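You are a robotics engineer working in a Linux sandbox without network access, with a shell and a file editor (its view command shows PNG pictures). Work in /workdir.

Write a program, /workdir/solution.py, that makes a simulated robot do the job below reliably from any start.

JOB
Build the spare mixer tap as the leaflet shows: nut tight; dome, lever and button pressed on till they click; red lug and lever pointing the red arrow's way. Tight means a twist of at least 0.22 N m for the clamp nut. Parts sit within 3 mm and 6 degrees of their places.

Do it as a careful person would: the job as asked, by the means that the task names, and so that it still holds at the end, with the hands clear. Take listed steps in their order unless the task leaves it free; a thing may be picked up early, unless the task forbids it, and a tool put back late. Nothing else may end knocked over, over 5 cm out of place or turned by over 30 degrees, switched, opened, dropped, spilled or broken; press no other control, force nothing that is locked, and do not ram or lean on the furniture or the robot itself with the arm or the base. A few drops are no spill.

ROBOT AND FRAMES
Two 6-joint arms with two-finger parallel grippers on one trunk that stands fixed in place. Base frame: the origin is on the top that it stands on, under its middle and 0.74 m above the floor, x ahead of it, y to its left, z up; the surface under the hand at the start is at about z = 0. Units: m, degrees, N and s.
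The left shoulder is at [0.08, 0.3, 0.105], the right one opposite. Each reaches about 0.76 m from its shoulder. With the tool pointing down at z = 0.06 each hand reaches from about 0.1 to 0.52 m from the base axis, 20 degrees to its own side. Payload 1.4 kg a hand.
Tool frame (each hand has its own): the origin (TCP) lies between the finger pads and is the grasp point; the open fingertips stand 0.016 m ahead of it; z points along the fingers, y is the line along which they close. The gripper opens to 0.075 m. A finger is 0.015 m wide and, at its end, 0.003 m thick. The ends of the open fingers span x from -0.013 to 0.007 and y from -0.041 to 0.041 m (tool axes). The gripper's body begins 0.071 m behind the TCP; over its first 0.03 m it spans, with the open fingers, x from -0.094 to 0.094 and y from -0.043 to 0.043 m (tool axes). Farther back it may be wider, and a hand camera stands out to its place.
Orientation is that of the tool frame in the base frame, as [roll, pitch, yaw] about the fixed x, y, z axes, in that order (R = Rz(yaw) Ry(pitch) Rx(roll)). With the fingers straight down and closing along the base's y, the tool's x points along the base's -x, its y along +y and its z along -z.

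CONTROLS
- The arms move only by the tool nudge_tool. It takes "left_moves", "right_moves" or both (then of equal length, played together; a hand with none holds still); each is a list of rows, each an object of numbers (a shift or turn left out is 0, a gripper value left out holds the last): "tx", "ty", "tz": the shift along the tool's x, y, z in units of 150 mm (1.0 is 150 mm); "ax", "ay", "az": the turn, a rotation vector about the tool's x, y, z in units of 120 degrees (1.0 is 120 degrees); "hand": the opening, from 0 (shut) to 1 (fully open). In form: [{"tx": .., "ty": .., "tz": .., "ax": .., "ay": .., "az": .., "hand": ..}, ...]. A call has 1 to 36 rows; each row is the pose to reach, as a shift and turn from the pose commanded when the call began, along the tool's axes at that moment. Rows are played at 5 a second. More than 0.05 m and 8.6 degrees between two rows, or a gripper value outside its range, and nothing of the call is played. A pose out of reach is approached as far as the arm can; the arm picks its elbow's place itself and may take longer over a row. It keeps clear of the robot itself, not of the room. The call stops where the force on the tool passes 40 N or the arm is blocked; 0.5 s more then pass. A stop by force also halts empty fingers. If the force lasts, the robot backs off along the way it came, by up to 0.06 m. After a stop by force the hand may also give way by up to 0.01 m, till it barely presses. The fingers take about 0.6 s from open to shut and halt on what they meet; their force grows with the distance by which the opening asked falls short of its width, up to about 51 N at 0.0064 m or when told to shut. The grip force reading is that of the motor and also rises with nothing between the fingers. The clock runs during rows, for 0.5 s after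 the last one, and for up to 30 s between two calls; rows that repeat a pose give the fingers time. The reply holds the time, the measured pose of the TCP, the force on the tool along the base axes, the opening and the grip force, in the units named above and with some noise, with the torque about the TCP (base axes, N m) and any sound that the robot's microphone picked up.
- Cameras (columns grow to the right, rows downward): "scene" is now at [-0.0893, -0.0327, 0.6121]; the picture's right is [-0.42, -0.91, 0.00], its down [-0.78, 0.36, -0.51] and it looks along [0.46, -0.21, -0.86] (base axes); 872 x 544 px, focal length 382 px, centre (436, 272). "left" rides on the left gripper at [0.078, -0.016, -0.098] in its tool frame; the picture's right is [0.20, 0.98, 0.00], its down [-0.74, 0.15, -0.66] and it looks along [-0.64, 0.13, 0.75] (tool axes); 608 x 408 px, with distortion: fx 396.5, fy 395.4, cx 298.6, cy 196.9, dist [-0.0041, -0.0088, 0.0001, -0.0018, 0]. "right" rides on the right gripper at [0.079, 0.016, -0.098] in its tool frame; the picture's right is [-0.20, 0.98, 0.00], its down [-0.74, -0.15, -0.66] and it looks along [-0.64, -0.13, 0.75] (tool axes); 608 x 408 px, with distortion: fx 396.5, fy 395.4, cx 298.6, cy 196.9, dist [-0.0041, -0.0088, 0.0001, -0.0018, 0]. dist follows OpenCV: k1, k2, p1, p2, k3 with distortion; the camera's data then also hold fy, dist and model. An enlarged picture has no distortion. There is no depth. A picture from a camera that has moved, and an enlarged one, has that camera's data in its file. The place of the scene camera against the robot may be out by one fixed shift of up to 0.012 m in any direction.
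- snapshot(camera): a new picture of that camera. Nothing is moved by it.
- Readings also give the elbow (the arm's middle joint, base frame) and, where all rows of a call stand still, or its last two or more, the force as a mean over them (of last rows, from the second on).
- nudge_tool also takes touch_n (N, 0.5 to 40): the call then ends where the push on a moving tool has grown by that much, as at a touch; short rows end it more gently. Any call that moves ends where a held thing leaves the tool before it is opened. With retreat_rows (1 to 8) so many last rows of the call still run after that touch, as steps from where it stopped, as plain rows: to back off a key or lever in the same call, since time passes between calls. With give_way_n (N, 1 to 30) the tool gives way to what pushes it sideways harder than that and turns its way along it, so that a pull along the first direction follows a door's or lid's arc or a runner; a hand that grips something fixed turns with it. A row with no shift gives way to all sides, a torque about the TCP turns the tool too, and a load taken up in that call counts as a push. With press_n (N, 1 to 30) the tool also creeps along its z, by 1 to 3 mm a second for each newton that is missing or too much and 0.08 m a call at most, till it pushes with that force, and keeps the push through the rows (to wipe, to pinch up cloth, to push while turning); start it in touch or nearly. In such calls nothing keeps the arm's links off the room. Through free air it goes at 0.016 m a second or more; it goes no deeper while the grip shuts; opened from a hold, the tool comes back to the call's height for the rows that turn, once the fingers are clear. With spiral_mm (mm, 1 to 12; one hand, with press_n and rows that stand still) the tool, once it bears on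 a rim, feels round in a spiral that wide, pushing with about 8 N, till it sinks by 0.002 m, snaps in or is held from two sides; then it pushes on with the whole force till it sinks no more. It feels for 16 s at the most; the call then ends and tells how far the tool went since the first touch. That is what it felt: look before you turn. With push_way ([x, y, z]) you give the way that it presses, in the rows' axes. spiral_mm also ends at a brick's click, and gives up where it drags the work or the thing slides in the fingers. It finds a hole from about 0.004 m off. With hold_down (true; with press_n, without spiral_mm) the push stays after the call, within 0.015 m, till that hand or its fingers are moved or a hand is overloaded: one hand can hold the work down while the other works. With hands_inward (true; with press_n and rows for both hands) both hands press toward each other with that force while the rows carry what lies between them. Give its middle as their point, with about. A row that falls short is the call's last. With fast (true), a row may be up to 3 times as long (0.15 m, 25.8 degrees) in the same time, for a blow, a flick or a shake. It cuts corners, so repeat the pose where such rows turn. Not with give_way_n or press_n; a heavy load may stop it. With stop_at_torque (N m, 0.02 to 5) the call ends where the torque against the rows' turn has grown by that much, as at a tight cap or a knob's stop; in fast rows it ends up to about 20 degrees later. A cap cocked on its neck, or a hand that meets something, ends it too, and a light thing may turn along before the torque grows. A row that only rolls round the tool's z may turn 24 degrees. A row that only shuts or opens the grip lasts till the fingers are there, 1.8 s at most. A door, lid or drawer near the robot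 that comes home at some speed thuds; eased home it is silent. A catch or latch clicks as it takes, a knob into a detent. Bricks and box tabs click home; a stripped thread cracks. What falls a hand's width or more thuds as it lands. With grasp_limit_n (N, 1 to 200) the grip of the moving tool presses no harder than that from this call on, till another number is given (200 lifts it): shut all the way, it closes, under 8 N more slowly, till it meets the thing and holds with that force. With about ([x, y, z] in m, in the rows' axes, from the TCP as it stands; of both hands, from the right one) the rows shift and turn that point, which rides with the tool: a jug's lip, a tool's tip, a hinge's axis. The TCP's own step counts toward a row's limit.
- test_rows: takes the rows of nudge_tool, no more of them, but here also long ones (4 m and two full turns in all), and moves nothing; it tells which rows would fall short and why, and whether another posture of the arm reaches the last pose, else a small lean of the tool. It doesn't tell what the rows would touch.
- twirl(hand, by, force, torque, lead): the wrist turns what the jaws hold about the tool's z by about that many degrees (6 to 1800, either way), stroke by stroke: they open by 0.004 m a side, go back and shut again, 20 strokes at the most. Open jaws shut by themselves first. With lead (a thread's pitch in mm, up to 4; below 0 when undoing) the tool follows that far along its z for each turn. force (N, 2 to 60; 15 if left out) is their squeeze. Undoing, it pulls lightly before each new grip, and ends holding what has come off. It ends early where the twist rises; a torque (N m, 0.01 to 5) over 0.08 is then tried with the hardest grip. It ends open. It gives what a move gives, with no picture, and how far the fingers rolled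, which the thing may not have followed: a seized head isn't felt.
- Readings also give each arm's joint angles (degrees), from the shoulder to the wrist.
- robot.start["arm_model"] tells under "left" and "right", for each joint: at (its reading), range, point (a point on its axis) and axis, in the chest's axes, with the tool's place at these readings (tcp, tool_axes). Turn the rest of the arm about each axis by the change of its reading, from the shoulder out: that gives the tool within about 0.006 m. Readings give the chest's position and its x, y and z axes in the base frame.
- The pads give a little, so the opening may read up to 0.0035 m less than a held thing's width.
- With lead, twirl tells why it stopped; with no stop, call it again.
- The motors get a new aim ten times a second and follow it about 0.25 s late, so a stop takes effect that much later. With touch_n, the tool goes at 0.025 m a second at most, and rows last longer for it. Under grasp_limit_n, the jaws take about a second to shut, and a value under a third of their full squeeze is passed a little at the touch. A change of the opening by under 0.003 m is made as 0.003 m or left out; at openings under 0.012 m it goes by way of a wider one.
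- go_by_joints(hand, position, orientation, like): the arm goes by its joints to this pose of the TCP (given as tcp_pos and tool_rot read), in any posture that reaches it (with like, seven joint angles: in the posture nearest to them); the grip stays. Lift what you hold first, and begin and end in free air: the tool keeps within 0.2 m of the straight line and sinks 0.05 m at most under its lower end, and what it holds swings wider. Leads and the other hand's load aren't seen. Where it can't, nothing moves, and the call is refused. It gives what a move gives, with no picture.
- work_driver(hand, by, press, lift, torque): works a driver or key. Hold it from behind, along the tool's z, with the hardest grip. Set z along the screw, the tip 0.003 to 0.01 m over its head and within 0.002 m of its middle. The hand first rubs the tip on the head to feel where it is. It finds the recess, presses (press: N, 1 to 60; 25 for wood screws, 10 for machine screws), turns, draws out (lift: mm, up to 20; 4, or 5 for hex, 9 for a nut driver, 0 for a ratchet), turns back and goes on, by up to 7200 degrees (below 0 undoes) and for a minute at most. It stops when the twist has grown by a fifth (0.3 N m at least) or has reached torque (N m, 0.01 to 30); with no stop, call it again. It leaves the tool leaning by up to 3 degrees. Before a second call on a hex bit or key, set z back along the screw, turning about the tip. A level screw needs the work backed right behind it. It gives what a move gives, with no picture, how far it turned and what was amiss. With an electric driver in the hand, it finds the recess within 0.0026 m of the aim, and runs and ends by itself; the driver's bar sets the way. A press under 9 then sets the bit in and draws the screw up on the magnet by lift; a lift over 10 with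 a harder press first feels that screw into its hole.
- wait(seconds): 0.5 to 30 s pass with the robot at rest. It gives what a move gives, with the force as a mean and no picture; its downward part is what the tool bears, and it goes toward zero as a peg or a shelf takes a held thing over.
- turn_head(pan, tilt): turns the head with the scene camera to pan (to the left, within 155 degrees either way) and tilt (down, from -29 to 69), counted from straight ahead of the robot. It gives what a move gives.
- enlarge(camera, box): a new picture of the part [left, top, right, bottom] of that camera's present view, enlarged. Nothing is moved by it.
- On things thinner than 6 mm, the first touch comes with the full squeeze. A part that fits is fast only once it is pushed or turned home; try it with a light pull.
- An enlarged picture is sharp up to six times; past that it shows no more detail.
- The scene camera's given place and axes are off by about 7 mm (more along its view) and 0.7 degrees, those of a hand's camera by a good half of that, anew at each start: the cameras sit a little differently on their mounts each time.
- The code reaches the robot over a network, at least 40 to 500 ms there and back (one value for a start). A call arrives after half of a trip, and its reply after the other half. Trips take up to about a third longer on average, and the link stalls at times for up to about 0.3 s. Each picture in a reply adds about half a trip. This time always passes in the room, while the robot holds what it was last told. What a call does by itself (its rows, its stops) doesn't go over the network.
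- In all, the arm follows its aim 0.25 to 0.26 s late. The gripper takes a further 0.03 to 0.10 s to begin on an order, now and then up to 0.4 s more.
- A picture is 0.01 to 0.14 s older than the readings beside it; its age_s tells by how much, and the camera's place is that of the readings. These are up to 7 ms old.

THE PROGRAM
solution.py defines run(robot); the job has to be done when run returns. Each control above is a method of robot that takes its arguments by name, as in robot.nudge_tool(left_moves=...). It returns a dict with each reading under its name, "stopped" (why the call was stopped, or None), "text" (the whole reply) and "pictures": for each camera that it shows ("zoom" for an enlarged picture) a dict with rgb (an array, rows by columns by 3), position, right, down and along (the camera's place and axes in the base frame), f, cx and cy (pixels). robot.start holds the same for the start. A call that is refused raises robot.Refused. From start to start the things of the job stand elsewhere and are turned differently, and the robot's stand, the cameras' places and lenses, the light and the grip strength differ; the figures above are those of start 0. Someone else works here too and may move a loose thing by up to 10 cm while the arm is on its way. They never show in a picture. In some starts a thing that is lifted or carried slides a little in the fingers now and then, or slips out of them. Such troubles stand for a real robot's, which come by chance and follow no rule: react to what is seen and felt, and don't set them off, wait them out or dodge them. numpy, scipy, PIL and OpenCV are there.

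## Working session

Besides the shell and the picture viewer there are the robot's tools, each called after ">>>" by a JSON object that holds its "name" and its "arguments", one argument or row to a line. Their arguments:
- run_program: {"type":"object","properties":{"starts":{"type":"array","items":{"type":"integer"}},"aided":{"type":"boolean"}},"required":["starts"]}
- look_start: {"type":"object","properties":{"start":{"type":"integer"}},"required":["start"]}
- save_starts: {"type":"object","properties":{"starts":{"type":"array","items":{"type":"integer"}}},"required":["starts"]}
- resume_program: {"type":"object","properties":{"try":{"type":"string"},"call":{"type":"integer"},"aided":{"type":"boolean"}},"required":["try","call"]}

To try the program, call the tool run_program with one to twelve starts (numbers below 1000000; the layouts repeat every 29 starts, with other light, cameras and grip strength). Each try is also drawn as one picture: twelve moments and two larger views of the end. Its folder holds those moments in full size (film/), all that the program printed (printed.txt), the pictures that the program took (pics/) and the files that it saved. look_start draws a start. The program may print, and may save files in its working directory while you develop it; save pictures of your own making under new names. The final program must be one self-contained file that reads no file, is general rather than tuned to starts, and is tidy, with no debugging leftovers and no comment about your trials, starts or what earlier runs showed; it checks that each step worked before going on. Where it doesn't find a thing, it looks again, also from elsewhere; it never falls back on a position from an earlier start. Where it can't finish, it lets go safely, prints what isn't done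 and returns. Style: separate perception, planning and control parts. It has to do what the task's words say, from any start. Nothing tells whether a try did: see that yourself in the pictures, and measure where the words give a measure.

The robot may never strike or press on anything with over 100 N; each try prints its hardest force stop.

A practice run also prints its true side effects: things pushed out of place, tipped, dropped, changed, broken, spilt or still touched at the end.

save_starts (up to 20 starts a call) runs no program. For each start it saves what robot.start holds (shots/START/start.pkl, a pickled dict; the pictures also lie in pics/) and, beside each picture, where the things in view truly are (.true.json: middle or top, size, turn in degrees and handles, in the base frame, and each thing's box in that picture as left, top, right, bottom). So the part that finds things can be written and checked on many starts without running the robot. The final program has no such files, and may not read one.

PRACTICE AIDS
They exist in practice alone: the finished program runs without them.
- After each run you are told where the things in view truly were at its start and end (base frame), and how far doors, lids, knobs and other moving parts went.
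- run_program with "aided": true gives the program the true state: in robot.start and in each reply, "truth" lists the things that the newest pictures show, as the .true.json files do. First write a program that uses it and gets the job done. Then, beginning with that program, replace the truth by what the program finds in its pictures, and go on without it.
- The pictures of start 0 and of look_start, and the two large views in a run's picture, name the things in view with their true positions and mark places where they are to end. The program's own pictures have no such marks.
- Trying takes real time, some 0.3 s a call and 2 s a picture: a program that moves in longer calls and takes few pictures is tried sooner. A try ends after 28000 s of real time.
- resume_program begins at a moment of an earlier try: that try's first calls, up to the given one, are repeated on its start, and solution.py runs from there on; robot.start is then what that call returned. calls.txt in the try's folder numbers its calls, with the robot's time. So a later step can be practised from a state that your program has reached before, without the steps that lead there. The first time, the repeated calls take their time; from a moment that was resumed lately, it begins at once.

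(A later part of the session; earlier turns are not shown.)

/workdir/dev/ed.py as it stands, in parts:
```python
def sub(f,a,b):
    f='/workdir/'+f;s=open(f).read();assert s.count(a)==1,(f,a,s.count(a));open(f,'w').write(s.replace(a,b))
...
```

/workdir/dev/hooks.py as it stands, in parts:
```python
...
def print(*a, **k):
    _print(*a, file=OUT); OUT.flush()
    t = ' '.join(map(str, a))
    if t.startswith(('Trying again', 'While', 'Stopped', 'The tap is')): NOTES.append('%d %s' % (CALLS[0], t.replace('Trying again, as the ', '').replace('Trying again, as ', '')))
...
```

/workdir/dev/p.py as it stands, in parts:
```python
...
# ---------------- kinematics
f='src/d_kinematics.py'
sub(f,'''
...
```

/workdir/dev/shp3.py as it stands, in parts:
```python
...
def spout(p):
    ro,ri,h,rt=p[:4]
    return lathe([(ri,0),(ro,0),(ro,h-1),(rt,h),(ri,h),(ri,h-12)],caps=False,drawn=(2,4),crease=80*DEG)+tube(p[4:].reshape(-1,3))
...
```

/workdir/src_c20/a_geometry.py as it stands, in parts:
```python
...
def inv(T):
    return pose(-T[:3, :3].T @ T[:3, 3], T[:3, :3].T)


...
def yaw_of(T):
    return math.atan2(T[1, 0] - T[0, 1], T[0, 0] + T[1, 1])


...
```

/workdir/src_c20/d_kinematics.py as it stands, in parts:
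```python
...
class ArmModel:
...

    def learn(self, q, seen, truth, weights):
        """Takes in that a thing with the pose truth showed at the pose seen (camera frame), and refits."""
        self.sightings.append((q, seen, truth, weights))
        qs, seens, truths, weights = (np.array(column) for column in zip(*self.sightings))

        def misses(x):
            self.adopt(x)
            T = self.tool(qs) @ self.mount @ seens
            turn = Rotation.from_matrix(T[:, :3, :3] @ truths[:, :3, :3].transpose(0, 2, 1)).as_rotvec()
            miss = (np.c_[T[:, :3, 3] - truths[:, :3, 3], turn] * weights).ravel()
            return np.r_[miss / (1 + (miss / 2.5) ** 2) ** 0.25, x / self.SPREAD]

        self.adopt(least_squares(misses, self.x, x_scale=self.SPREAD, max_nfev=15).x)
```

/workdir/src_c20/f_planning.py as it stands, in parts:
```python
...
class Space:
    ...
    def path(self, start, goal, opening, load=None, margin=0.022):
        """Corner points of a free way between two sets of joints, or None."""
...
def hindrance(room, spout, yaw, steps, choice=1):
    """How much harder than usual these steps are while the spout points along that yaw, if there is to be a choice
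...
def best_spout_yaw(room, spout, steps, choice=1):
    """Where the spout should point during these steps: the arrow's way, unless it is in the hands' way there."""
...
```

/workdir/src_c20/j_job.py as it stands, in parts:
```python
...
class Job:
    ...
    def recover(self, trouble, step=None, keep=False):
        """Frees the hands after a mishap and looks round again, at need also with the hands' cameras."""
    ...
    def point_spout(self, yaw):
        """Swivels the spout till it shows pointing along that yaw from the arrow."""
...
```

```bash
cd /workdir && python - <<'E'
import sys
sys.path.insert(0,'dev')
from ed import *
f='src/d_kinematics.py'
sub(f,'def learn(self, q, seen, truth, weights):','def learn(self, q, seen, known, weights):')
sub(f,'a thing with the pose truth showed at the pose seen (camera frame), and refits.','a thing with a known pose showed at the pose seen (camera frame), and refits.')
sub(f,'self.sightings.append((q, seen, truth, weights))','self.sightings.append((q, seen, known, weights))')
sub(f,'qs, seens, truths, weights =','qs, seens, knowns, weights =')
sub(f,'truths[:, :3, :3].transpose','knowns[:, :3, :3].transpose')
sub(f,'truths[:, :3, 3], turn','knowns[:, :3, 3], turn')
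E
grep -n "truth" src/*.py; awk 'length>120{print FILENAME":"FNR":"length}' src/*.py | tr '\n' ' '; cat src/j_job.py
```

```text
src/b_shapes.py:109:128 src/b_shapes.py:133:124 src/b_shapes.py:140:122 src/b_shapes.py:159:122 src/e_finding.py:38:121 src/e_finding.py:43:122 src/e_finding.py:76:122 src/e_finding.py:83:125 src/e_finding.py:84:122 src/e_finding.py:89:122 src/e_finding.py:91:123 src/e_finding.py:100:125 src/e_finding.py:247:123 src/e_locating.py:81:124 src/f_planning.py:62:121 src/f_planning.py:113:124 src/f_planning.py:124:122 src/f_planning.py:188:125 src/f_planning.py:422:124 src/f_planning.py:485:125 src/f_planning.py:605:124 src/f_planning.py:612:124 src/f_planning.py:645:122 src/f_planning.py:647:123 src/f_planning.py:666:126 src/f_planning.py:765:123 src/f_planning.py:787:121 src/g_control.py:206:123 src/h_skills.py:277:123 src/i_survey.py:25:123 src/i_survey.py:45:121 src/i_survey.py:62:126 src/j_job.py:150:130 

# ======================================================================================
# THE JOB: the leaflet's steps in their order, each checked and tried again where it failed
# ======================================================================================

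ATTEMPTS = 12


class Job:
    def __init__(self, robot):
        self.worker = Worker(robot)
        self.room, self.hands, self.surveyor = self.worker.room, self.worker.hands, Surveyor(self.worker)
        self.steps, self.done = leaflet_steps(), 0
        self.spout_step = next(step for step in self.steps if step.shape is SPOUT)

    def persist(self, action, *arguments):
        """Tries an action till it works, clearing up after each mishap."""
        for _ in range(3):
            try:
                return action(*arguments)
            except Trouble as trouble:
                self.recover(trouble)
        return action(*arguments)

    def holder(self):
        return next((hand for hand in self.hands.values() if hand.load is not None), None)

    def free_hands(self, keep=False):
        """Parks the hands, and sets down what they hold unless it is to be kept."""
        for attempt in range(4):
            try:
                for hand in sorted(self.hands.values(), key=lambda hand: hand.load is None, reverse=attempt % 2 == 0):
                    if not hand.parked():
                        self.worker.withdraw(hand)
                        if hand.load is None and self.holder():
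                            self.worker.park(but=self.holder())
                if self.holder() and not keep:
                    self.put_down(self.holder())
                return self.worker.park()
            except Trouble as trouble:
                print(f"While clearing up, {trouble}.")

    def recover(self, trouble, step=None, keep=False):
        """Frees the hands after a mishap and looks round again, at need also with the hands' cameras."""
        print(f"Trying again, as {trouble}.")
        self.free_hands(keep)
        try:
            self.surveyor.survey(step)
            if step and not self.room.all(step.shape):
                self.surveyor.search_by_hand([step.shape])
        except Trouble as more:
            print(f"While looking round, {more}.")
            self.free_hands(keep)

    def put_down(self, hand):
        step = next(step for step in self.steps if step.shape is hand.load.shape)
        self.worker.set_down(hand, plan_put_down(self.room, self.worker.space(hand), hand.load, step,
                                                 inv(hand.held), hand.opening()))

    def calibrate(self, hand):
        self.worker.calibrate(hand)
        self.worker.park()
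        if not self.surveyor.check_board():
            raise Missing("the board was moved")

    def prepare(self):
        self.worker.unfold()
        self.persist(self.surveyor.survey)
        for hand in self.hands.values():
            self.persist(self.calibrate, hand)
        self.persist(self.surveyor.search_by_hand, [step.shape for step in self.steps])

    def fetch(self, step, fines):
        """Gets a part of this step into a hand, and by way of the mat if need be, so that it can go home."""
        for _ in range(5):
            under_spout = apply(self.room.board.T, (0.13, 0, 0))
            plans = [(plan_carry(self.room, thing, step, fines), thing) for thing in self.room.all(step.shape)]
            if not plans:
                raise Missing(f"the {step.shape.name} was not found")
            carry, thing = min(plans, key=lambda plan: plan[0].cost - 99 * self.room.on_tap(plan[1].T)
                               - 5 * (norm(plan[1].T[:3, 3] - under_spout) < 0.13))
            if not np.isfinite(carry.cost):
                thing.lost, fines.give = fines.give > 0, min(fines.give + 0.003, 0.009)
                raise Trouble(f"the {step.shape.name} cannot be taken where it lies")
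            hand = self.hands[carry.side]
            self.worker.park(but=hand)
            try:
                if not self.worker.take(hand, thing, carry, step.squeeze):
                    continue
            except Trouble as trouble:
                fines.taking.append((carry.side, carry.grip, 1.5 if isinstance(trouble, Missing) else 6.0))
                raise
            if carry.spot is None:
                (fines.taking if carry.handed else fines.fitting).append((carry.side, carry.grip, 1.0))
                return self.worker.hand_over(hand, step, fines) if carry.handed else hand
            self.worker.set_down(hand, carry.spot)
            fines.taking, fines.give = [], 0.0
            self.worker.park()
            self.surveyor.survey(step)
        raise Trouble(f"no grasp brings the {step.shape.name} home")

    def seated(self, thing, step):
        """Whether the part shows on the tap at its height, level and turned the right way."""
        self.worker.park()
        if not self.surveyor.inspect(thing, step):
            return False
        T = inv(self.room.board.T) @ thing.T
        turned = np.abs(wrap(step.yaws - yaw_of(T))).min() if step.keyed else 0.0
        slack = 0.0045 if step.crown or step.shape is NUT else 0.0025
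        return T[2, 3] < step.home + slack and tilt_of(T) < 5 * DEG and turned < 5 * DEG

    def mount(self, step):
        """Brings one part home on the tap; returns it."""
        fines, searches = Fines(), 0
        for attempt in range(ATTEMPTS):
            try:
                for thing in self.surveyor.lying():
                    if attempt and thing.shape is step.shape and self.room.on_tap(thing.T) and self.seated(thing, step):
                        return thing
                if not self.holder():
                    self.make_way(wary=len(fines.fitting) > 2)
                    self.surveyor.remember(step)
                hand = self.holder() or self.fetch(step, fines)
                thing, clicks = hand.load, self.worker.rig.clicks
                home = self.worker.slide_on(hand, step, self.worker.hover(hand, step, step.snug or attempt > 1))
                if step.crown:
                    self.worker.press(hand, home[:3, 3], clicks)
                self.worker.let_go(hand)
                if self.seated(thing, step):
                    return thing
                raise Trouble(f"the {step.shape.name} does not sit right")
            except Trouble as trouble:
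                awkward = isinstance(trouble, Awkward) and self.holder()
                if awkward:
                    fines.fitting.append((awkward.side, inv(awkward.held), 3.0))
                self.recover(trouble, step, keep=attempt % 2 == 0 and not awkward)
                searches = 0 if self.room.all(step.shape) else searches + 1
                if searches == 3:
                    raise Missing(f"the {step.shape.name} was not found")
        raise Trouble(f"the {step.shape.name} could not be fitted")

    def make_way(self, wary):
        """Swivels the spout aside where it hinders the next step; if wary, also where it only narrows the choice."""
        later = self.steps[self.done:]
        for spout in self.room.all(SPOUT, fitted=True):
            now = yaw_of(inv(self.room.board.T) @ spout.T)
            if wary:
                self.point_spout(best_spout_yaw(self.room, spout, later[:1], choice=8))
            elif later[0] is self.steps[self.steps.index(self.spout_step) + 1] or hindrance(self.room, spout, now, later[:1]) > 5:
                self.point_spout(best_spout_yaw(self.room, spout, later))

    def point_spout(self, yaw):
        """Swivels the spout till it shows pointing along that yaw from the arrow."""
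        spout, aim, arrived = self.room.all(SPOUT, fitted=True)[0], yaw, False
        for attempt in range(7):
            self.worker.park()
            if not self.surveyor.inspect(spout, self.spout_step):
                raise Missing("the spout does not show on the tap")
            self.room.seat(spout, self.spout_step.home)
            miss = wrap(yaw_of(inv(self.room.board.T) @ spout.T) - yaw)
            if abs(miss) < (12 if yaw or self.done < len(self.steps) else 1.2 + 0.5 * attempt) * DEG:
                return
            aim -= arrived * np.clip(miss, -4 * DEG, 4 * DEG)
            arrived = self.worker.swivel(spout, self.spout_step, aim)
        raise Trouble("the spout does not point the right way")

    def screw_down(self, nut, step, height):
        """Tightens the nut that was put on at that height."""
        self.worker.tighten(nut, step)
        self.worker.park()
        if self.surveyor.inspect(nut, step) and nut.T[2, 3] > max(height, step.home) - 0.002:
            raise Trouble("the nut has not gone down")
        self.room.seat(nut, step.home - THREAD_RUN)

    def click_home(self, thing, step):
        if not self.worker.press_on_top(thing, step):
            raise Trouble(f"the {step.shape.name} did not click")

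    def build(self):
        for step in self.steps[self.done:]:
            clicks = self.worker.rig.clicks
            thing = self.mount(step)
            height = thing.T[2, 3]
            self.room.seat(thing, step.home)
            if step.shape is NUT:
                self.persist(self.screw_down, thing, step, height)
            if step.crown and self.worker.rig.clicks == clicks:
                self.persist(self.click_home, thing, step)
            self.done += 1
        self.persist(self.point_spout, 0.0)

    def give_up(self, trouble):
        """Lets go safely and tells what is left to do."""
        self.free_hands()
        left = [step.shape.name for step in self.steps[self.done:]] or ["the spout's direction"]
        print(f"Stopped, as {trouble}. Not done: {', '.join(left)}.")


def run(robot):
    job = Job(robot)
    try:
        job.prepare()
        job.build()
        print("The tap is built.")
    except Trouble as trouble:
        job.give_up(trouble)
```

```bash
cd /workdir && cat src/g_control.py
```

```text
# ======================================================================================
# CONTROL: the robot's calls, and moving one hand along joint paths
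# ======================================================================================

ROW_KEYS = ("tx", "ty", "tz", "ax", "ay", "az")
ROW_UNITS = np.array([0.15] * 3 + [120 * DEG] * 3)
ROW_SHIFT, ROW_TURN, ROWS_PER_CALL = 0.04, 7.2 * DEG, 24
FRICTION_LAG = np.array([0.15, 0.24, 0.22, 0.22, 0.22, 0.22]) * DEG


class Trouble(Exception):
    """A step did not work out."""


class Stopped(Trouble):
    """The robot ended a move early."""


class Missing(Trouble):
    """A thing is not where it was."""


class Awkward(Trouble):
    """A part lies badly in the fingers."""


class Rig:
    """The robot, with its newest readings and the number of clicks heard."""

    def __init__(self, robot):
        self.robot, self.readings, self.clicks, self.hands = robot, dict(robot.start), 0, []
        self.lenses = {name: View(picture) for name, picture in robot.start["pictures"].items()}

    def call(self, name, **arguments):
        try:
            reply = getattr(self.robot, name)(**arguments)
        except self.robot.Refused as refusal:
            raise Trouble(f"{name} was refused: {refusal}")
        self.readings.update(reply)
        heard = reply["text"].partition("heard:")[2].partition("\n")[0]
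        self.clicks += "snap" in heard or "click" in heard
        return reply

    def picture(self, camera, around=None):
        """A new view, enlarged round some points in the camera's frame if they are given."""
        if around is None:
            return View(self.call("snapshot", camera=camera)["pictures"][camera])
        lens = self.lenses[camera]
        size = np.array([lens.width, lens.height], float)
        uv = np.clip(lens.pixels(around.reshape(-1, 3)), 0, size)
        half = size / 2 * np.clip((np.ptp(uv, axis=0) / size).max(), 1 / 6, 1)
        middle = np.clip((uv.min(0) + uv.max(0)) / 2, half, size - half)
        box_ = [int(round(v)) for v in (*(middle - half), *(middle + half))]
        return View(self.call("enlarge", camera=camera, box=box_)["pictures"]["zoom"])


class Head:
    """The scene camera; errors tell how it truly sits against its told pose, at each pan and tilt."""

    def __init__(self, rig):
        self.rig, self.errors, self.angles = rig, {}, None
        self.told = rig.lenses["scene"].told

    def camera(self):
        return self.told @ self.errors.get(self.angles, next(iter(self.errors.values()), np.eye(4)))

    def turn(self, pan, tilt):
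        """Turns to these degrees, and gives the whole view."""
        if self.angles != (pan, tilt):
            self.rig.call("turn_head", pan=pan, tilt=tilt)
            self.angles = pan, tilt
        return self.picture()

    def picture(self, around=None):
        """A new view, enlarged round some points in the base frame."""
        view = self.rig.picture("scene", None if around is None else apply(inv(self.camera()), around))
        self.told = view.told
        view.T = self.camera()
        return view


class Hand:
    """Moves one arm. Joints are as the robot reads them; poses are true ones, by the arm's model.
    load is the thing in the fingers, held its pose in the tool's frame and width the opening when it was taken."""

    def __init__(self, rig, side):
        self.rig, self.side = rig, side
        self.arm = ArmModel(side, inv(self.read_pose()) @ rig.lenses[side].told)
        self.load = self.held = self.width = None
        self.resume()
        rig.hands.append(self)

    def resume(self):
        """Takes the measured pose as the commanded one, as the robot does after a stop."""
        self.aim, self.goal, self.trim, self.push = self.read_pose(), self.q(), np.zeros(6), np.zeros(6)
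        self.doubt = 2 * self.scatter()

    def scatter(self):
        """Covariance of the pose at which friction lets the tool come to rest."""
        J = jacobian(self.goal, np.zeros(3)) * FRICTION_LAG[:, None]
        return J.T @ J + np.diag([0.4 * MM] * 3 + [0.001] * 3) ** 2

    def check_aim(self):
        """The commanded pose is known only as a sum of rows; each miss in free air corrects it a little."""
        base, scatter = ARM_BASES[self.side], self.scatter()
        gain = self.doubt @ np.linalg.inv(self.doubt + scatter)
        miss = untwist(forward(self.q())[0] @ inv(forward(self.goal)[0]))
        self.aim = base @ twist(gain @ miss) @ inv(base) @ self.aim
        self.doubt += 0.04 * scatter - gain @ self.doubt

    def reading(self, name):
        return np.array(self.rig.readings[f"{self.side}_{name}"], float)

    def read_pose(self):
        return pose(self.reading("tcp_pos"),
                    Rotation.from_euler("xyz", self.reading("tool_rot"), degrees=True).as_matrix())

    def q(self):
        return inverse(inv(ARM_BASES[self.side]) @ self.read_pose(), stretch=True)

    def tool(self):
        return self.arm.tool(self.q())

    def camera(self):
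        return self.tool() @ self.arm.mount

    def part(self):
        return self.tool() @ self.held

    def landing(self, T, level):
        """The pose T of the held part, or as much above it as the fingertips would reach below a level."""
        return raised(T, dip(T @ inv(self.held), level))

    def parked(self):
        return np.abs(self.goal - PARKED[self.side]).max() < 3 * DEG

    def opening(self):
        return float(self.reading("opening"))

    def picture(self, around=None):
        """A new view from the hand's camera, enlarged round some points in the base frame."""
        view = self.rig.picture(self.side, None if around is None else apply(inv(self.camera()), around))
        view.T, view.fingers = self.camera(), [(fingers_at(self.opening()), inv(self.arm.mount))]
        return view

    def nudge(self, poses, opening=None, **options):
        """One call through commanded poses."""
        rows = [dict(zip(ROW_KEYS, map(float, untwist(inv(self.aim) @ T) / ROW_UNITS))) for T in poses]
        if opening is not None:
            for row in rows:
                row["hand"] = float(np.clip(opening / FULL_OPENING, 0, 1))
        reply = self.rig.call("nudge_tool", **{f"{self.side}_moves": rows}, **options)
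        self.aim, why = poses[-1], reply["stopped"] or ("out of reach" in reply["text"] and "out of reach")
        if why:
            for hand in self.rig.hands:
                hand.resume()
        if self.load is not None and self.opening() < self.width - min(0.004, self.width / 2):
            thing, self.load = self.load, None
            thing.T, thing.lost = self.part(), True
            raise Missing(f"the {thing.shape.name} slipped out of the fingers")
        if why:
            raise Stopped(f"the {self.side} arm was stopped: {why}")

    def command(self, q, push):
        """Joints to ask for so that the soft arm stands at q, bears its load and exerts the push
        (force and torque at the tool's origin, along the base's axes)."""
        if self.load is not None:
            lift = self.load.shape.weight * UP
            lever = self.arm.tool(q)[:3, :3] @ apply(self.held, self.load.shape.balance)
            push = push + np.r_[lift, np.cross(lever, lift)]
        return q + self.trim + strain(q + self.arm.zeros, push)

    def follow(self, path, push=0.0, pace=1.0, hold=0, opening=None, rows=None, **options):
        """Glides through a dense path of joints while the push changes evenly to the one given."""
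        if np.isnan(path).any():
            raise Trouble("a pose is out of reach")
        pushes = np.linspace(self.push, push + np.zeros(6), len(path) + 1)[1:]
        commands = []
        for q, step, wrench in zip(path, np.diff(path, axis=0, prepend=self.goal[None]), pushes):
            self.trim += (FRICTION_LAG * np.sign(step) - self.trim) * (1 - np.exp(-np.abs(step) / (0.5 * DEG)))
            commands.append(self.command(q, wrench))
        commands = np.clip(commands, np.minimum(JOINT_LOW, path), np.maximum(JOINT_HIGH, path))
        T = np.concatenate([[inv(ARM_BASES[self.side]) @ self.aim], forward(commands)[0]])
        commands = np.vstack([inverse(T[0], stretch=True), commands])
        turn = Rotation.from_matrix(T[1:, :3, :3] @ T[:-1, :3, :3].transpose(0, 2, 1)).magnitude()
        effort = np.maximum(np.linalg.norm(np.diff(T[:, :3, 3], axis=0), axis=1) / ROW_SHIFT, turn / ROW_TURN) / pace
        effort = np.r_[0, np.cumsum(effort + 1e-9)]
        count = math.ceil(effort[-1] + 1.6) if effort[-1] > 0.4 else 1
        speeds = np.minimum(1, np.minimum(0.5 * (np.arange(count) + 1), 0.3 * (count - np.arange(count))))
        speeds = speeds if rows is None else np.ones(rows)
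        marks = np.r_[np.cumsum(speeds) / speeds.sum(), np.ones(hold)] * effort[-1]
        poses = ARM_BASES[self.side] @ forward(np.array([np.interp(marks, effort, c) for c in commands.T]).T)[0]
        self.goal, self.push = path[-1], pushes[-1]
        for chunk in np.array_split(poses, math.ceil(len(poses) / ROWS_PER_CALL)):
            self.nudge(chunk, opening, **options)

    def overstretched(self):
        return (self.reading("joint angles")[3] - 90) * DEG < STRAIGHT_ELBOW

    def unlock_elbow(self):
        """An elbow that is bent the wrong way comes back through the stretch as the straight arm swings down."""
        bend, swing = np.array([0, -0.5, 1, -0.5, 0, 0]), np.array([0, -1, 0, 0, 0, 0])
        straight = self.q() + (STRAIGHT_ELBOW - self.q()[2]) * bend
        self.follow(joined(straight + np.array([0 * swing, 18 * swing, 3 * swing, 3 * swing + 20 * bend]) * DEG), pace=0.8)

    def through(self, corners, pace=1.0, opening=None):
        """Moves the joints in straight lines from corner to corner, in free air; gently out of a stretch, where
        the elbow might bend the wrong way."""
        path = joined(corners)
        bent = np.argmax(path[:, 2] > -50 * DEG)
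        if bent and path[0, 2] < -58 * DEG and not self.overstretched():
            self.follow(path[:bent + 1], pace=0.4, opening=opening)
            path = path[bent:]
        if self.overstretched():
            self.unlock_elbow()
            raise Stopped(f"the {self.side} elbow was bent the wrong way")
        self.follow(path, pace=pace, hold=1, opening=opening)
        self.check_aim()

    def line(self, *targets, **options):
        """Moves the tool along straight lines through true poses."""
        stops = [self.arm.tool(self.goal), *targets]
        poses = [moved(A, share * offset(A, B)) for A, B in zip(stops, targets) for share in np.linspace(0, 1, 12)]
        self.follow(self.arm.joints(np.array(poses)), **options)

    def miss(self, point=np.zeros(3)):
        """How far a point of the tool, and the tool's axes, are from where they should be."""
        return offset(self.tool() @ pose(point), self.arm.tool(self.goal) @ pose(point))

    def settle(self, within, upright, point=FINGERTIP, tries=3):
        """Closes in on the goal in free air till a point of the tool is within a distance of it, level and upright."""
        for _ in range(tries):
            miss = self.miss(point)
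            if max(norm(miss[:2]), 0.04 * norm(miss[3:])) < within and abs(miss[2]) < upright:
                break
            miss[2] *= abs(miss[2]) > upright / 2
            wanted = moved(self.tool() @ pose(point), miss) @ pose(-point)
            self.trim = np.clip(self.trim + np.nan_to_num(self.arm.joints(wanted) - self.q()), -1.5 * DEG, 1.5 * DEG)
            self.follow(self.goal[None], self.push, hold=1)

    def pressing(self, force, point, torque=(0, 0, 0)):
        """The push with which the hand exerts a force at a point, and a torque."""
        return np.r_[force, np.cross(point - self.arm.tool(self.goal)[:3, 3], force) + torque]

    def fingers(self, opening, squeeze=None):
        """Opens or shuts the grip where it is."""
        options = {} if squeeze is None else {"grasp_limit_n": squeeze}
        self.nudge([self.aim], opening, **options)
        return self.opening()
```

```bash
cd /workdir && cat src/h_skills.py
```

```text
# ======================================================================================
# CONTROL: the skills from which the job is put together
# ======================================================================================

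PITCH, THREAD_RUN = 1.5 * MM, 4 * MM
TIGHT = 0.34


class Worker:
    """The head and the two hands in their room."""

    def __init__(self, robot):
        self.rig, self.room = Rig(robot), Room()
        self.head = Head(self.rig)
        self.hands = {side: Hand(self.rig, side) for side in ARM_BASES}
        self.room.arms = {side: hand.arm for side, hand in self.hands.items()}

    def space(self, hand, without=()):
        other = self.hands[other_side(hand.side)]
        if other.load is not None:
            other.load.T = other.part()
        return self.room.space(hand.side, [*without, hand.load], other.q())

    def travel(self, hand, goal, opening=None, margin=0.022):
        """Takes a hand and what it holds to these joints by a free way."""
        if np.isnan(goal).any():
            raise Trouble("a pose is out of reach")
        load = hand.load and (hand.load.shape, hand.held)
        corners = self.space(hand).path(hand.goal, goal, max(opening or 0, hand.opening()), load, margin)
        if corners is None:
            raise Trouble("there is no free way")
        hand.through(corners, pace=0.8 if load else 1.0, opening=opening)

    def park(self, but=None):
        for hand in self.hands.values():
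            if hand is not but and not hand.parked():
                self.travel(hand, PARKED[hand.side])

    def unfold(self):
        """Draws both hands up and back from where they begin, before anything is known of the room."""
        for hand in self.hands.values():
            hand.through([hand.goal, FOLDED, PARKED[hand.side]])

    def blockers(self, hand, view, without=()):
        """The fingers and the things that may hide something in this view."""
        back = inv(view.T)
        near = [thing for thing in self.room.things if thing not in without and thing is not hand.load
                and norm(thing.middle() - view.T[:3, 3]) < 0.25 + thing.shape.radius]
        return view.fingers + [(thing.shape.mesh, back @ thing.T) for thing in near]

    def measure_mount(self, hand):
        """Where the camera truly sits on the hand, as the fingers show against one background or another."""
        found = []
        for q in (FOLDED, PARKED[hand.side], FOLDED + (0, 0, 0, 0, 0, 1.0)):
            self.travel(hand, q)
            views = []
            for opening in (FULL_OPENING, 0.02):
                hand.fingers(opening)
                views.append((hand.picture(), hand.opening()))
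            found.append(find_mount(hand.arm.seen_mount, views))
            if found[-1][1].support > 0.48:
                break
        return max(found, key=lambda pair: pair[1].support)[0]

    def calibrate(self, hand):
        """Finds the camera's mount, and the arm's true geometry from views of the board."""
        arm, board, failures = hand.arm, self.room.board, 0
        arm.reset(self.measure_mount(hand))
        while len(arm.sightings) < 5:
            goal = next_board_view(self.space(hand), board, hand.goal, len(arm.sightings) + failures)
            self.travel(hand, goal, FULL_OPENING, margin=0.022 if len(arm.sightings) > 1 else 0.05)
            view = hand.picture()
            seen, fit = sight_board(view, board, self.blockers(hand, view, [board]), len(arm.sightings) < 2)
            if fit.support > 0.68 - 0.03 * failures and fit.count > 80:
                arm.learn(hand.q(), seen @ POST_MARK, board.T @ POST_MARK, SIGHTING_WEIGHTS)
            elif failures < 1 + len(arm.sightings):
                failures += 1
            else:
                raise Missing(f"the {hand.side} camera did not find the board")

    # ---------------------------------------------------------------- taking and setting down

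    def look_at(self, hand, thing, reach=0.012):
        """A thing's pose as it shows from close by."""
        view, shape = hand.picture(surroundings(thing.T, thing.shape, reach)), thing.shape
        other, blockers = self.hands[other_side(hand.side)], self.blockers(hand, view, [thing])
        tilt = 0.05 if shape is SPOUT or tilt_of(thing.T) > 2 * DEG else 0.006
        yaw = {CARTRIDGE: 0.4, LEVER: 0.12, SPOUT: 0.05, GASKET: 0.04, PLATE: 0.04}.get(shape, 1e-4)
        spread = [reach / 2, reach / 2, 0.002, tilt, tilt, yaw]
        if other.load is thing or (shape is not SPOUT and tilt_of(thing.T) > 10 * DEG):
            spread = [0.004] * 3 + [0.1] * 3
            blockers.append((fingers_at(other.opening()), inv(view.T) @ other.tool()))
        T, fit = best_front(view, PATTERN_OF[shape], [thing.T], spread, blockers, reach)
        if fit.support < 0.55 and not thing.fitted:
            T, fit = shake(view, shape, T, fit, blockers, reach)
        if fit.support < 0.45:
            thing.lost = not thing.fitted
            raise Missing(f"the {shape.name} is not where it was")
        return PATTERN_OF[shape].nearest(T, thing.T)

    def close_on(self, hand, at, width, squeeze):
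        """Moves the open fingers in from behind to the tool pose at, and shuts them on something that wide."""
        hand.line(at @ shift(z=-0.7 * BACK_OFF), raised(at, 0.003), pace=0.6, hold=1)
        hand.settle(0.9 * MM, 3 * MM, tries=2)
        balls = hand_ball_centres(at, opened(width))
        touches = min(balls[:, 2].min(), distance(self.room.board.solids()[:1], balls).min()) < 0.003
        hand.line(at, hold=1, push=hand.pressing(-1.5 * touches * UP, apply(at, FINGERTIP)))
        if not touches:
            hand.settle(1.2 * MM, 1.2 * MM, tries=2)
        before = hand.tool()
        if not -0.0045 < hand.fingers(0.0, squeeze) - width < 0.003:
            self.back_off(hand, width)
            raise Trouble("the fingers did not close on the part")
        return before

    def back_off(self, hand, width):
        """Takes the strain off the arm, opens the fingers and draws them back as far as is in reach."""
        hand.line(hand.tool())
        hand.fingers(opened(width))
        goals = hand.tool() @ np.array([shift(z=-BACK_OFF * share) for share in (1, 0.8, 0.6, 0.4)])
        hand.line(goals[np.argmax(hand.arm.margin(hand.arm.joints(goals)) > 0)], pace=0.6)

    def grasp(self, hand, thing, grip, width, squeeze):
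        """Looks at a thing and closes on it, unless it turns out to lie otherwise than planned; tells if it did."""
        expected = thing.T
        self.travel(hand, hand.arm.joints(thing.T @ grip @ shift(z=-BACK_OFF)), opened(width))
        thing.T = self.look_at(hand, thing)
        at = thing.T @ grip
        change = offset(expected, thing.T)
        if norm(change[:3]) > 0.025 or norm(change[3:]) > 15 * DEG or hand.arm.margin(hand.arm.joints(at)) < 0:
            return False
        hand.held = inv(self.close_on(hand, at, width, squeeze)) @ thing.T
        hand.held[1, 3] = inv(grip)[1, 3]
        hand.load, hand.width = thing, hand.opening()
        return True

    def take(self, hand, thing, carry, squeeze):
        """Picks a thing up as planned; tells if it could."""
        if not self.grasp(hand, thing, carry.grip, carry.width, squeeze):
            return False
        if self.room.on_peg(thing):
            self.draw_off_peg(hand, thing.T, carry.grip)
        else:
            hand.line(raised(thing.T @ carry.grip, self.room.lift(thing)), pace=0.4, hold=1)
        return True

    def draw_off_peg(self, hand, T, grip):
        """Lifts the spout off its peg nose down, as it locks there if its sleeve lags behind. Where the stand comes
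        along all the same, that is set down again, and the spout is dipped further and rocked as it rises."""
        rise, sleeve = self.room.lift(hand.load), shift(z=0.02)
        heights = np.linspace(0, rise, 81)
        for attempt in range(4):
            dips = np.interp(heights, (0, 0.002, 0.035, 0.05, rise), np.array([0, 1, 3, 3, 0]) + 2.5 * attempt)
            dips += 1.5 * np.sin(heights / 0.002) * (heights < 0.038) * (attempt > 0)
            poses = np.array([raised(T, z) @ sleeve @ turn_y(a * DEG) @ inv(sleeve) for z, a in zip(heights, dips)])
            hand.line(poses[0] @ grip, pace=0.25, hold=1)
            hand.follow(hand.arm.joints(poses @ grip), hold=1, rows=23 if attempt else 11)
            if not any(self.hangs_on(hand, stand, rise) for stand in self.room.all(STAND)):
                return
        hand.line(T @ grip, pace=0.25, hold=1)
        self.let_go(hand)
        raise Trouble("the stand came up with the spout")

    def hangs_on(self, hand, stand, rise):
        """Whether the stand shows better somewhere up to that rise than on the mat."""
        poses = [stand.T] + [raised(stand.T, z) @ turn_y(-5 * DEG) for z in np.linspace(0.01, rise - 0.01, 5)]
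        merits = np.zeros(len(poses))
        for eye in (hand, self.head):
            view = eye.picture(np.vstack([apply(T, STAND.skin) for T in poses]))
            blockers = [(mesh, inv(view.T) @ T) for mesh, T in ((SPOUT.mesh, hand.part()),
                                                                (fingers_at(hand.opening()), hand.tool()))]
            spreads = [[0.01, 0.01, 0.002, 0.01, 0.01, 0.05]] + [[0.008] * 3 + [0.06] * 3] * (len(poses) - 1)
            fits = [locate(view, STAND.mesh, T, spread, blockers, 0.018) for T, spread in zip(poses, spreads)]
            merits += [fit.merit() * (T is poses[0] or apply(found, STAND.middle)[2] > 0.04)
                       for T, (found, fit) in zip(poses, fits)]
        return merits[1:].max() > 1.5 * merits[0] + 20

    def let_go(self, hand):
        thing, hand.load = hand.load, None
        thing.T = hand.part()
        self.back_off(hand, hand.opening())

    def check_hold(self, hand):
        """Measures how the held thing lies in the fingers."""
        view = hand.picture(surroundings(hand.part(), hand.load.shape, 0.012))
        held, fit = locate_held(Sight(view, inv(hand.arm.mount), hand.opening()), hand.load.shape, hand.held, 0.006)
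        return held if fit.support > 0.45 else hand.held

    def hand_over(self, giver, step, fines):
        """Passes what a hand holds to the other one, in a grasp that suits the step; returns that hand."""
        taker, thing = self.hands[other_side(giver.side)], giver.load
        meeting = Meeting(self.room, thing, step, taker.side, fines)
        for _ in range(3):
            giver.held = self.check_hold(giver)
            cost, T, k = meeting.plan(inv(giver.held), giver.opening())
            if not np.isfinite(cost):
                break
            self.park(but=giver)
            self.travel(giver, giver.arm.joints(T @ inv(giver.held)))
            thing.T = giver.part()
            if self.grasp(taker, thing, step.grasps.T[k], step.grasps.width[k], step.squeeze):
                self.let_go(giver)
                self.park(but=taker)
                return taker
            giver.held = giver.held @ pose(rotation=(inv(giver.part()) @ thing.T)[:3, :3])
        raise Awkward(f"the {step.shape.name} cannot be handed over")

    def set_down(self, hand, spot):
        """Puts the held thing on the mat at this pose."""
        self.travel(hand, hand.arm.joints(raised(spot, 0.025) @ inv(hand.held)))
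        held = self.check_hold(hand)
        if hand.arm.margin(hand.arm.joints(spot @ inv(held))) > 0:
            hand.held = held
        self.lower(hand, hand.landing(spot, 0.0))
        self.bear_down(hand, hand.landing(spot, 0.0), 3.0)
        self.let_go(hand)

    def withdraw(self, hand):
        """Gets a hand out of close quarters after a mishap, with what it still holds."""
        hand.line(hand.tool(), pace=0.5)
        if hand.load is not None:
            hand.load.T = hand.part()
            rise = self.room.lift(hand.load) if self.room.on_tap(hand.load.T) else 0.05 - hand.load.T[2, 3]
            goals = [raised(hand.tool(), rise * share) for share in (1, 0.7, 0.4) if rise > 0]
        elif self.space(hand).gaps(hand.q(), opened(hand.opening())).min() < 0.012:
            hand.fingers(opened(hand.opening()))
            goals = [hand.tool() @ shift(z=-BACK_OFF * share) for share in (1, 0.7, 0.4)]
        else:
            goals = []
        for goal in goals:
            if hand.arm.margin(hand.arm.joints(goal)) > -1 * DEG:
                return hand.line(goal, pace=0.3)

    # ---------------------------------------------------------------- fitting

    def post_witness(self, hand, height):
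        """Brings the other hand to where its camera sees this one's work at that height on the tap, if there is
        such a place; gives the second camera to look with."""
        witness, eye = self.hands[other_side(hand.side)], self.head if hand.load.shape is SPOUT else hand
        q = witness_view(self.space(witness), witness.goal, self.room.space(hand.side, [hand.load]), hand.q(),
                         apply(self.room.board.T, (0, 0, height)), eye.camera()[:3, 3])
        if q is None:
            return [self.head] if eye is hand else []
        self.travel(witness, q, FULL_OPENING, margin=0.03)
        return [witness]

    def look_at_fit(self, hand, height, reach, witnesses=()):
        """Measures the held part against the tap; returns the board's pose as it shows from here, or None."""
        tool, shape = hand.tool(), hand.load.shape

        def around(size):
            return np.vstack([apply(tool @ hand.held, (0, 0, min(shape.top, 0.04) / 2)) + size * CORNERS,
                              apply(self.room.board.T, (0, 0, height - 0.02)) + size * CORNERS])

        own = around(0.05 if shape in (GASKET, PLATE) else 0.03 + reach)
        views = [self.head.picture(np.vstack([own, apply(tool @ hand.held, shape.skin)])) if shape is SPOUT
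                 else hand.picture(own)] + [witness.picture(around(0.045)) for witness in witnesses]
        board, held = locate_fit(views, self.room.board.T, self.room.tap_mesh(), height, shape, tool, hand.held,
                                 hand.opening(), reach)
        if held is not None:
            hand.held = held
        return board if held is not None else None

    def hover(self, hand, step, witnessed):
        """Brings the held part exactly over its place; returns the part's pose at home."""
        board, yaw, found, witnesses = self.room.board.T, None, 0, []
        for look in range(7):
            costs = fitting_costs(self.room.space(hand.side, [hand.load]), step, self.room.board.T,
                                  inv(hand.held)[None], np.array([hand.opening()]), measured=True)[0]
            if not np.isfinite(costs.min()):
                raise Awkward(f"the {step.shape.name} cannot be fitted as it is held")
            if yaw is None or costs[yaw] > costs.min() + 4:
                yaw, found, witnesses = costs.argmin(), 0, []
                above = shift(z=step.entry + HOVER) @ turn_z(step.yaws[yaw])
                q = hand.arm.joints(np.array([raised(board, more) @ above @ inv(hand.held) for more in (0.012, 0.006, 0)]))
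                self.park(but=hand)
                self.travel(hand, q[np.argmax(hand.arm.margin(q) >= min(2 * DEG, hand.arm.margin(q).max()))])
            if witnessed and found == 1:
                witnesses = self.post_witness(hand, step.entry)
            seen = self.look_at_fit(hand, step.entry, (0.003 if found else 0.005) * (1 + look // 3), witnesses)
            if seen is None:
                seen = self.look_at_fit(hand, step.entry, 0.012, witnesses)
            if seen is None:
                raise Missing(f"the {step.shape.name} and the tap do not show together")
            board, found = seen, found + 1
            miss = offset(hand.part(), board @ above)
            if found > 1 and norm(miss[:2]) < (0.6 + 0.2 * found) * MM and norm(miss[3:]) < (0.6 + 0.2 * found) * DEG:
                return board @ shift(z=step.home) @ turn_z(step.yaws[yaw])
            if hand.arm.margin(hand.arm.joints(board @ above @ inv(hand.held))) > 0:
                hand.line(board @ above @ inv(hand.held), pace=0.5, hold=1)
                hand.settle(0.6 * MM, 3 * MM, point=hand.held[:3, 3], tries=2)
        raise Trouble(f"the {step.shape.name} could not be lined up")

    @staticmethod
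    def lower(hand, T):
        """Lowers the held part toward the pose T; tells by how much it stays above it."""
        hand.line(T @ inv(hand.held), pace=0.25, hold=1)
        return hand.part()[2, 3] - T[2, 3]

    @staticmethod
    def bear_down(hand, T, force):
        """Pushes the held part straight down from where it sticks above the pose T; tells by how much it stays
        above T."""
        at = raised(T, max(0.0, hand.part()[2, 3] - T[2, 3]))
        hand.line(at @ inv(hand.held), pace=0.25, hold=1, push=hand.pressing(-force * UP, at[:3, 3]))
        return hand.part()[2, 3] - T[2, 3]

    @staticmethod
    def feel_round(hand, T, turns_, rock, swing):
        """Moves the part, as it is pushed down, in a spiral round the pose T, rocking it and swinging it about
        its axis, till it sinks; tells if it did."""
        at = raised(T, hand.part()[2, 3] - T[2, 3])
        for turn in range(turns_):
            poses = [moved(at, np.r_[0.2 * MM * a * np.array([math.cos(a), math.sin(a), 0]), min(1, a / 9) * np.array(
                [rock * math.cos(1.4 * a), rock * math.sin(1.4 * a), swing * math.sin(0.75 * a)])])
                     for a in np.linspace(turn, turn + 1, 25) * 2 * math.pi]
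            hand.follow(hand.arm.joints(np.array(poses) @ inv(hand.held)), hand.push, rows=8 + 3 * turn)
            if hand.part()[2, 3] < at[2, 3] - 0.002:
                return True
        return False

    def slide_on(self, hand, step, home):
        """Leads the held part over each narrow place down to its home, and gives that as it was felt; where the
        part jams it is lifted off again."""
        def felt():
            return pose(np.r_[hand.part()[:2, 3], home[2, 3]], home[:3, :3])

        sleeve, last = step.shape is SPOUT, hand.landing(home, home[2, 3])[2, 3] - home[2, 3]
        swing = step.keyed * (2.5 if step.shape.radius > 0.1 else 6) * DEG
        self.lower(hand, raised(home, step.entry + 0.003 - step.home))
        hand.settle(0.5 * MM, 3 * MM, point=hand.held[:3, 3], tries=2)
        for height in (*step.stages, step.home):
            rise, allowed = max(height - step.home, last), 0.004 if step.crown or height > step.home else 0.0028
            allowed = min(allowed, max(0.001, step.entry - 0.0015 - step.home - rise))
            lag, forces = self.lower(hand, raised(home, rise)), [2.5, 5.5]
            guided = hand.part()[2, 3] - home[2, 3] < step.entry - step.home - 0.006
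            if sleeve and guided:
                home = felt()
            while lag > allowed and forces:
                before, lag = lag, self.bear_down(hand, raised(home, rise), forces[0])
                if lag > max(allowed, before - 0.0015):
                    if self.feel_round(hand, home, 3 if guided or sleeve else 5, 1.5 * DEG * sleeve, swing):
                        home = felt()
                    else:
                        forces.pop(0)
                    lag = hand.part()[2, 3] - home[2, 3] - rise
            if lag > allowed:
                self.lower(hand, raised(home, step.entry + HOVER - step.home))
                raise Trouble(f"the {step.shape.name} did not slide on")
        self.bear_down(hand, raised(home, last), 2.5)
        return home

    def press(self, hand, point, clicks):
        """Presses down at a point, harder and harder, till it clicks or the fingers slide; tells if it clicked."""
        self.park(but=hand)
        at = hand.tool()
        for force in PRESS_FORCES:
            push = hand.pressing(-force * UP, point)
            asked = hand.command(hand.goal, push)
            if self.rig.clicks > clicks or hand.tool()[2, 3] < at[2, 3] - 0.011 \
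                    or joint_margin(asked) < -1.5 * DEG or lag_of(hand.goal, asked) > MOST_LAG:
                break
            try:
                hand.follow(hand.goal[None], push, pace=0.35, hold=1)
            except Stopped:
                break
        hand.line(hand.tool(), pace=0.5)
        return self.rig.clicks > clicks

    def press_on_top(self, thing, step):
        """Presses a part that sits on the tap with the fingertips; tells if it clicked."""
        self.park()
        (cost, at), hand = min(((plan_press(self.space(hand, [thing]), thing.T, step), hand)
                                for hand in self.hands.values()), key=lambda plan: plan[0][0])
        if not np.isfinite(cost):
            raise Trouble(f"the {step.shape.name} cannot be reached from above")
        self.travel(hand, hand.arm.joints(raised(at, 0.025)), 0.03)
        at = self.look_at(hand, thing, 0.004) @ inv(thing.T) @ at
        hand.line(raised(at, 0.005), pace=0.4, hold=1, opening=step.crown[1] * MM)
        hand.settle(0.6 * MM, 2 * MM)
        hand.line(at, pace=0.15, hold=1, push=hand.pressing(-3 * UP, apply(at, FINGERTIP)))
        clicked = self.press(hand, apply(at, FINGERTIP), self.rig.clicks)
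        hand.line(raised(at, 0.025), pace=0.5)
        return clicked

    # ---------------------------------------------------------------- turning

    def tighten(self, nut, step):
        """Runs the nut down stroke by stroke and draws it tight."""
        (grasp, span), hand = max(((plan_stroke(self.space(hand, [nut]), nut.T, step.grasps), hand)
                                   for hand in self.hands.values()), key=lambda plan: plan[0][1])
        if span < 30 * DEG:
            raise Trouble("the nut cannot be turned")
        grip, width = step.grasps.T[grasp], step.grasps.width[grasp]
        self.park(but=hand)
        self.travel(hand, hand.arm.joints(nut.T @ grip @ shift(z=-BACK_OFF)), opened(width))
        T = self.look_at(hand, nut, 0.004)
        T = pose(T[:3, 3], nut.T[:3, :3])
        self.close_on(hand, T @ grip, width, step.squeeze)
        angles = np.linspace(0, span - 6 * DEG, 30)
        for _ in range(math.ceil(1700 * DEG / angles[-1])):
            sink = np.minimum(angles * PITCH / (2 * math.pi), max(0.0, T[2, 3] - step.home + 0.005))
            arc = hand.arm.joints(np.array([raised(T, -dz) @ turn_z(-a) @ grip for a, dz in zip(angles, sink)]))
            try:
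                hand.follow(arc, hand.pressing(-3 * UP, T[:3, 3]), stop_at_torque=0.2)
            except Stopped:
                if self.draw_tight(hand, T[:3, 3]):
                    self.back_off(hand, width)
                    return
            T = raised(T, -sink[np.abs(arc - hand.q()).sum(1).argmin()])
            hand.fingers(width + 0.012)
            back = hand.arm.joints(np.array([T @ turn_z(-a) @ grip for a in angles]))
            hand.follow(back[np.abs(back - hand.q()).sum(1).argmin()::-1], hold=1)
            hand.fingers(0.0, step.squeeze)
        self.back_off(hand, width)
        raise Trouble("the nut did not get tight")

    @staticmethod
    def draw_tight(hand, axis):
        """With the hardest grip turns slowly on about an upright axis; tells whether the twist got high enough."""
        hand.fingers(0.0, 60)
        start, best = hand.tool(), 0.0
        for angle in np.arange(3, 40, 2) * DEG:
            ahead = pose(axis) @ turn_z(-angle) @ pose(-axis) @ start
            if hand.arm.margin(hand.arm.joints(ahead)) < 0 or best > TIGHT or (angle > 12 * DEG and best < 0.12):
                break
            hand.line(ahead, pace=0.2, hold=2)
            best = max(best, min(hand.reading("moment")[2], -(hand.miss()[5] + 0.7 * DEG) * JOINT_STIFFNESS[5]))
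        return best > TIGHT

    def swivel(self, spout, step, yaw):
        """Leads the spout round by its pipe toward a yaw, as far as one grasp can take it; tells if it arrived."""
        grasps = step.grasps
        plans = [(*plan_swivel(self.space(hand, [spout]), arc, grasps.T, grasps.width, grasps.cost / 3), hand, arc)
                 for arc in list(swivel_arcs(self.room, spout, yaw))[:1] for hand in self.hands.values()]
        merit, grasp, count, hand, arc = max(plans, key=lambda plan: plan[0], default=(-np.inf,) + (None,) * 4)
        if not np.isfinite(merit):
            raise Trouble("the spout cannot be swivelled")
        grip, width = grasps.T[grasp], grasps.width[grasp]
        self.park(but=hand)
        self.travel(hand, hand.arm.joints(arc[0] @ grip @ shift(z=-BACK_OFF)), opened(width))
        self.close_on(hand, arc[0] @ grip, width, 15)
        hand.line(*(arc[1:count] @ grip), pace=0.5, hold=1)
        hand.settle(1.0 * MM, 5 * MM, tries=2)
        spout.T = arc[count - 1]
        self.back_off(hand, width)
        return count == len(arc)
```

```bash
cd /workdir && python - <<'E'
import sys
sys.path.insert(0,'dev')
from ed import *
f='src/j_job.py'
s=open(f).read()
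s=s.replace('''ATTEMPTS = 12
''','''ATTEMPTS = 12
# Besides a step that does not work out, a fit or a plan may break down for want of anything to work on.
MISHAPS = (Trouble, ValueError, IndexError, cv2.error)
''')
s=s.replace('''            except Trouble as trouble:
                self.recover(trouble)''','''            except MISHAPS as trouble:
                self.recover(trouble)''')
s=s.replace('''            except Trouble as trouble:
                print(f"While clearing''','''            except MISHAPS as trouble:
                print(f"While clearing''')
s=s.replace("except Trouble as more:","except MISHAPS as more:")
s=s.replace('''            except Trouble as trouble:
                awkward''','''            except MISHAPS as trouble:
                awkward''')
s=s.replace('''    except Trouble as trouble:
        job.give_up''','''    except MISHAPS as trouble:
        job.give_up''')
s=s.replace('''            now = yaw_of(inv(self.room.board.T) @ spout.T)
            if wary:
                self.point_spout(best_spout_yaw(self.room, spout, later[:1], choice=8))
            elif later[0] is self.steps[self.steps.index(self.spout_step) + 1] or hindrance(self.room, spout, now, later[:1]) > 5:
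''','''            now, fresh = yaw_of(inv(self.room.board.T) @ spout.T), self.steps[self.done - 1] is self.spout_step
            if wary:
                self.point_spout(best_spout_yaw(self.room, spout, later[:1], choice=8))
            elif fresh or hindrance(self.room, spout, now, later[:1]) > 5:
''')
open(f,'w').write(s)
E
diff src_c20/j_job.py src/j_job.py; python build.py
```

```text
7a8,9
> # Besides a step that does not work out, a fit or a plan may break down for want of anything to work on.
> MISHAPS = (Trouble, ValueError, IndexError, cv2.error)
22c24
<             except Trouble as trouble:
---
>             except MISHAPS as trouble:
41c43
<             except Trouble as trouble:
---
>             except MISHAPS as trouble:
52c54
<         except Trouble as more:
---
>         except MISHAPS as more:
133c135
<             except Trouble as trouble:
---
>             except MISHAPS as trouble:
147c149
<             now = yaw_of(inv(self.room.board.T) @ spout.T)
---
>             now, fresh = yaw_of(inv(self.room.board.T) @ spout.T), self.steps[self.done - 1] is self.spout_step
150c152
<             elif later[0] is self.steps[self.steps.index(self.spout_step) + 1] or hindrance(self.room, spout, now, later[:1]) > 5:
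---
>             elif fresh or hindrance(self.room, spout, now, later[:1]) > 5:
206c208
<     except Trouble as trouble:
---
>     except MISHAPS as trouble:
3229 lines
```

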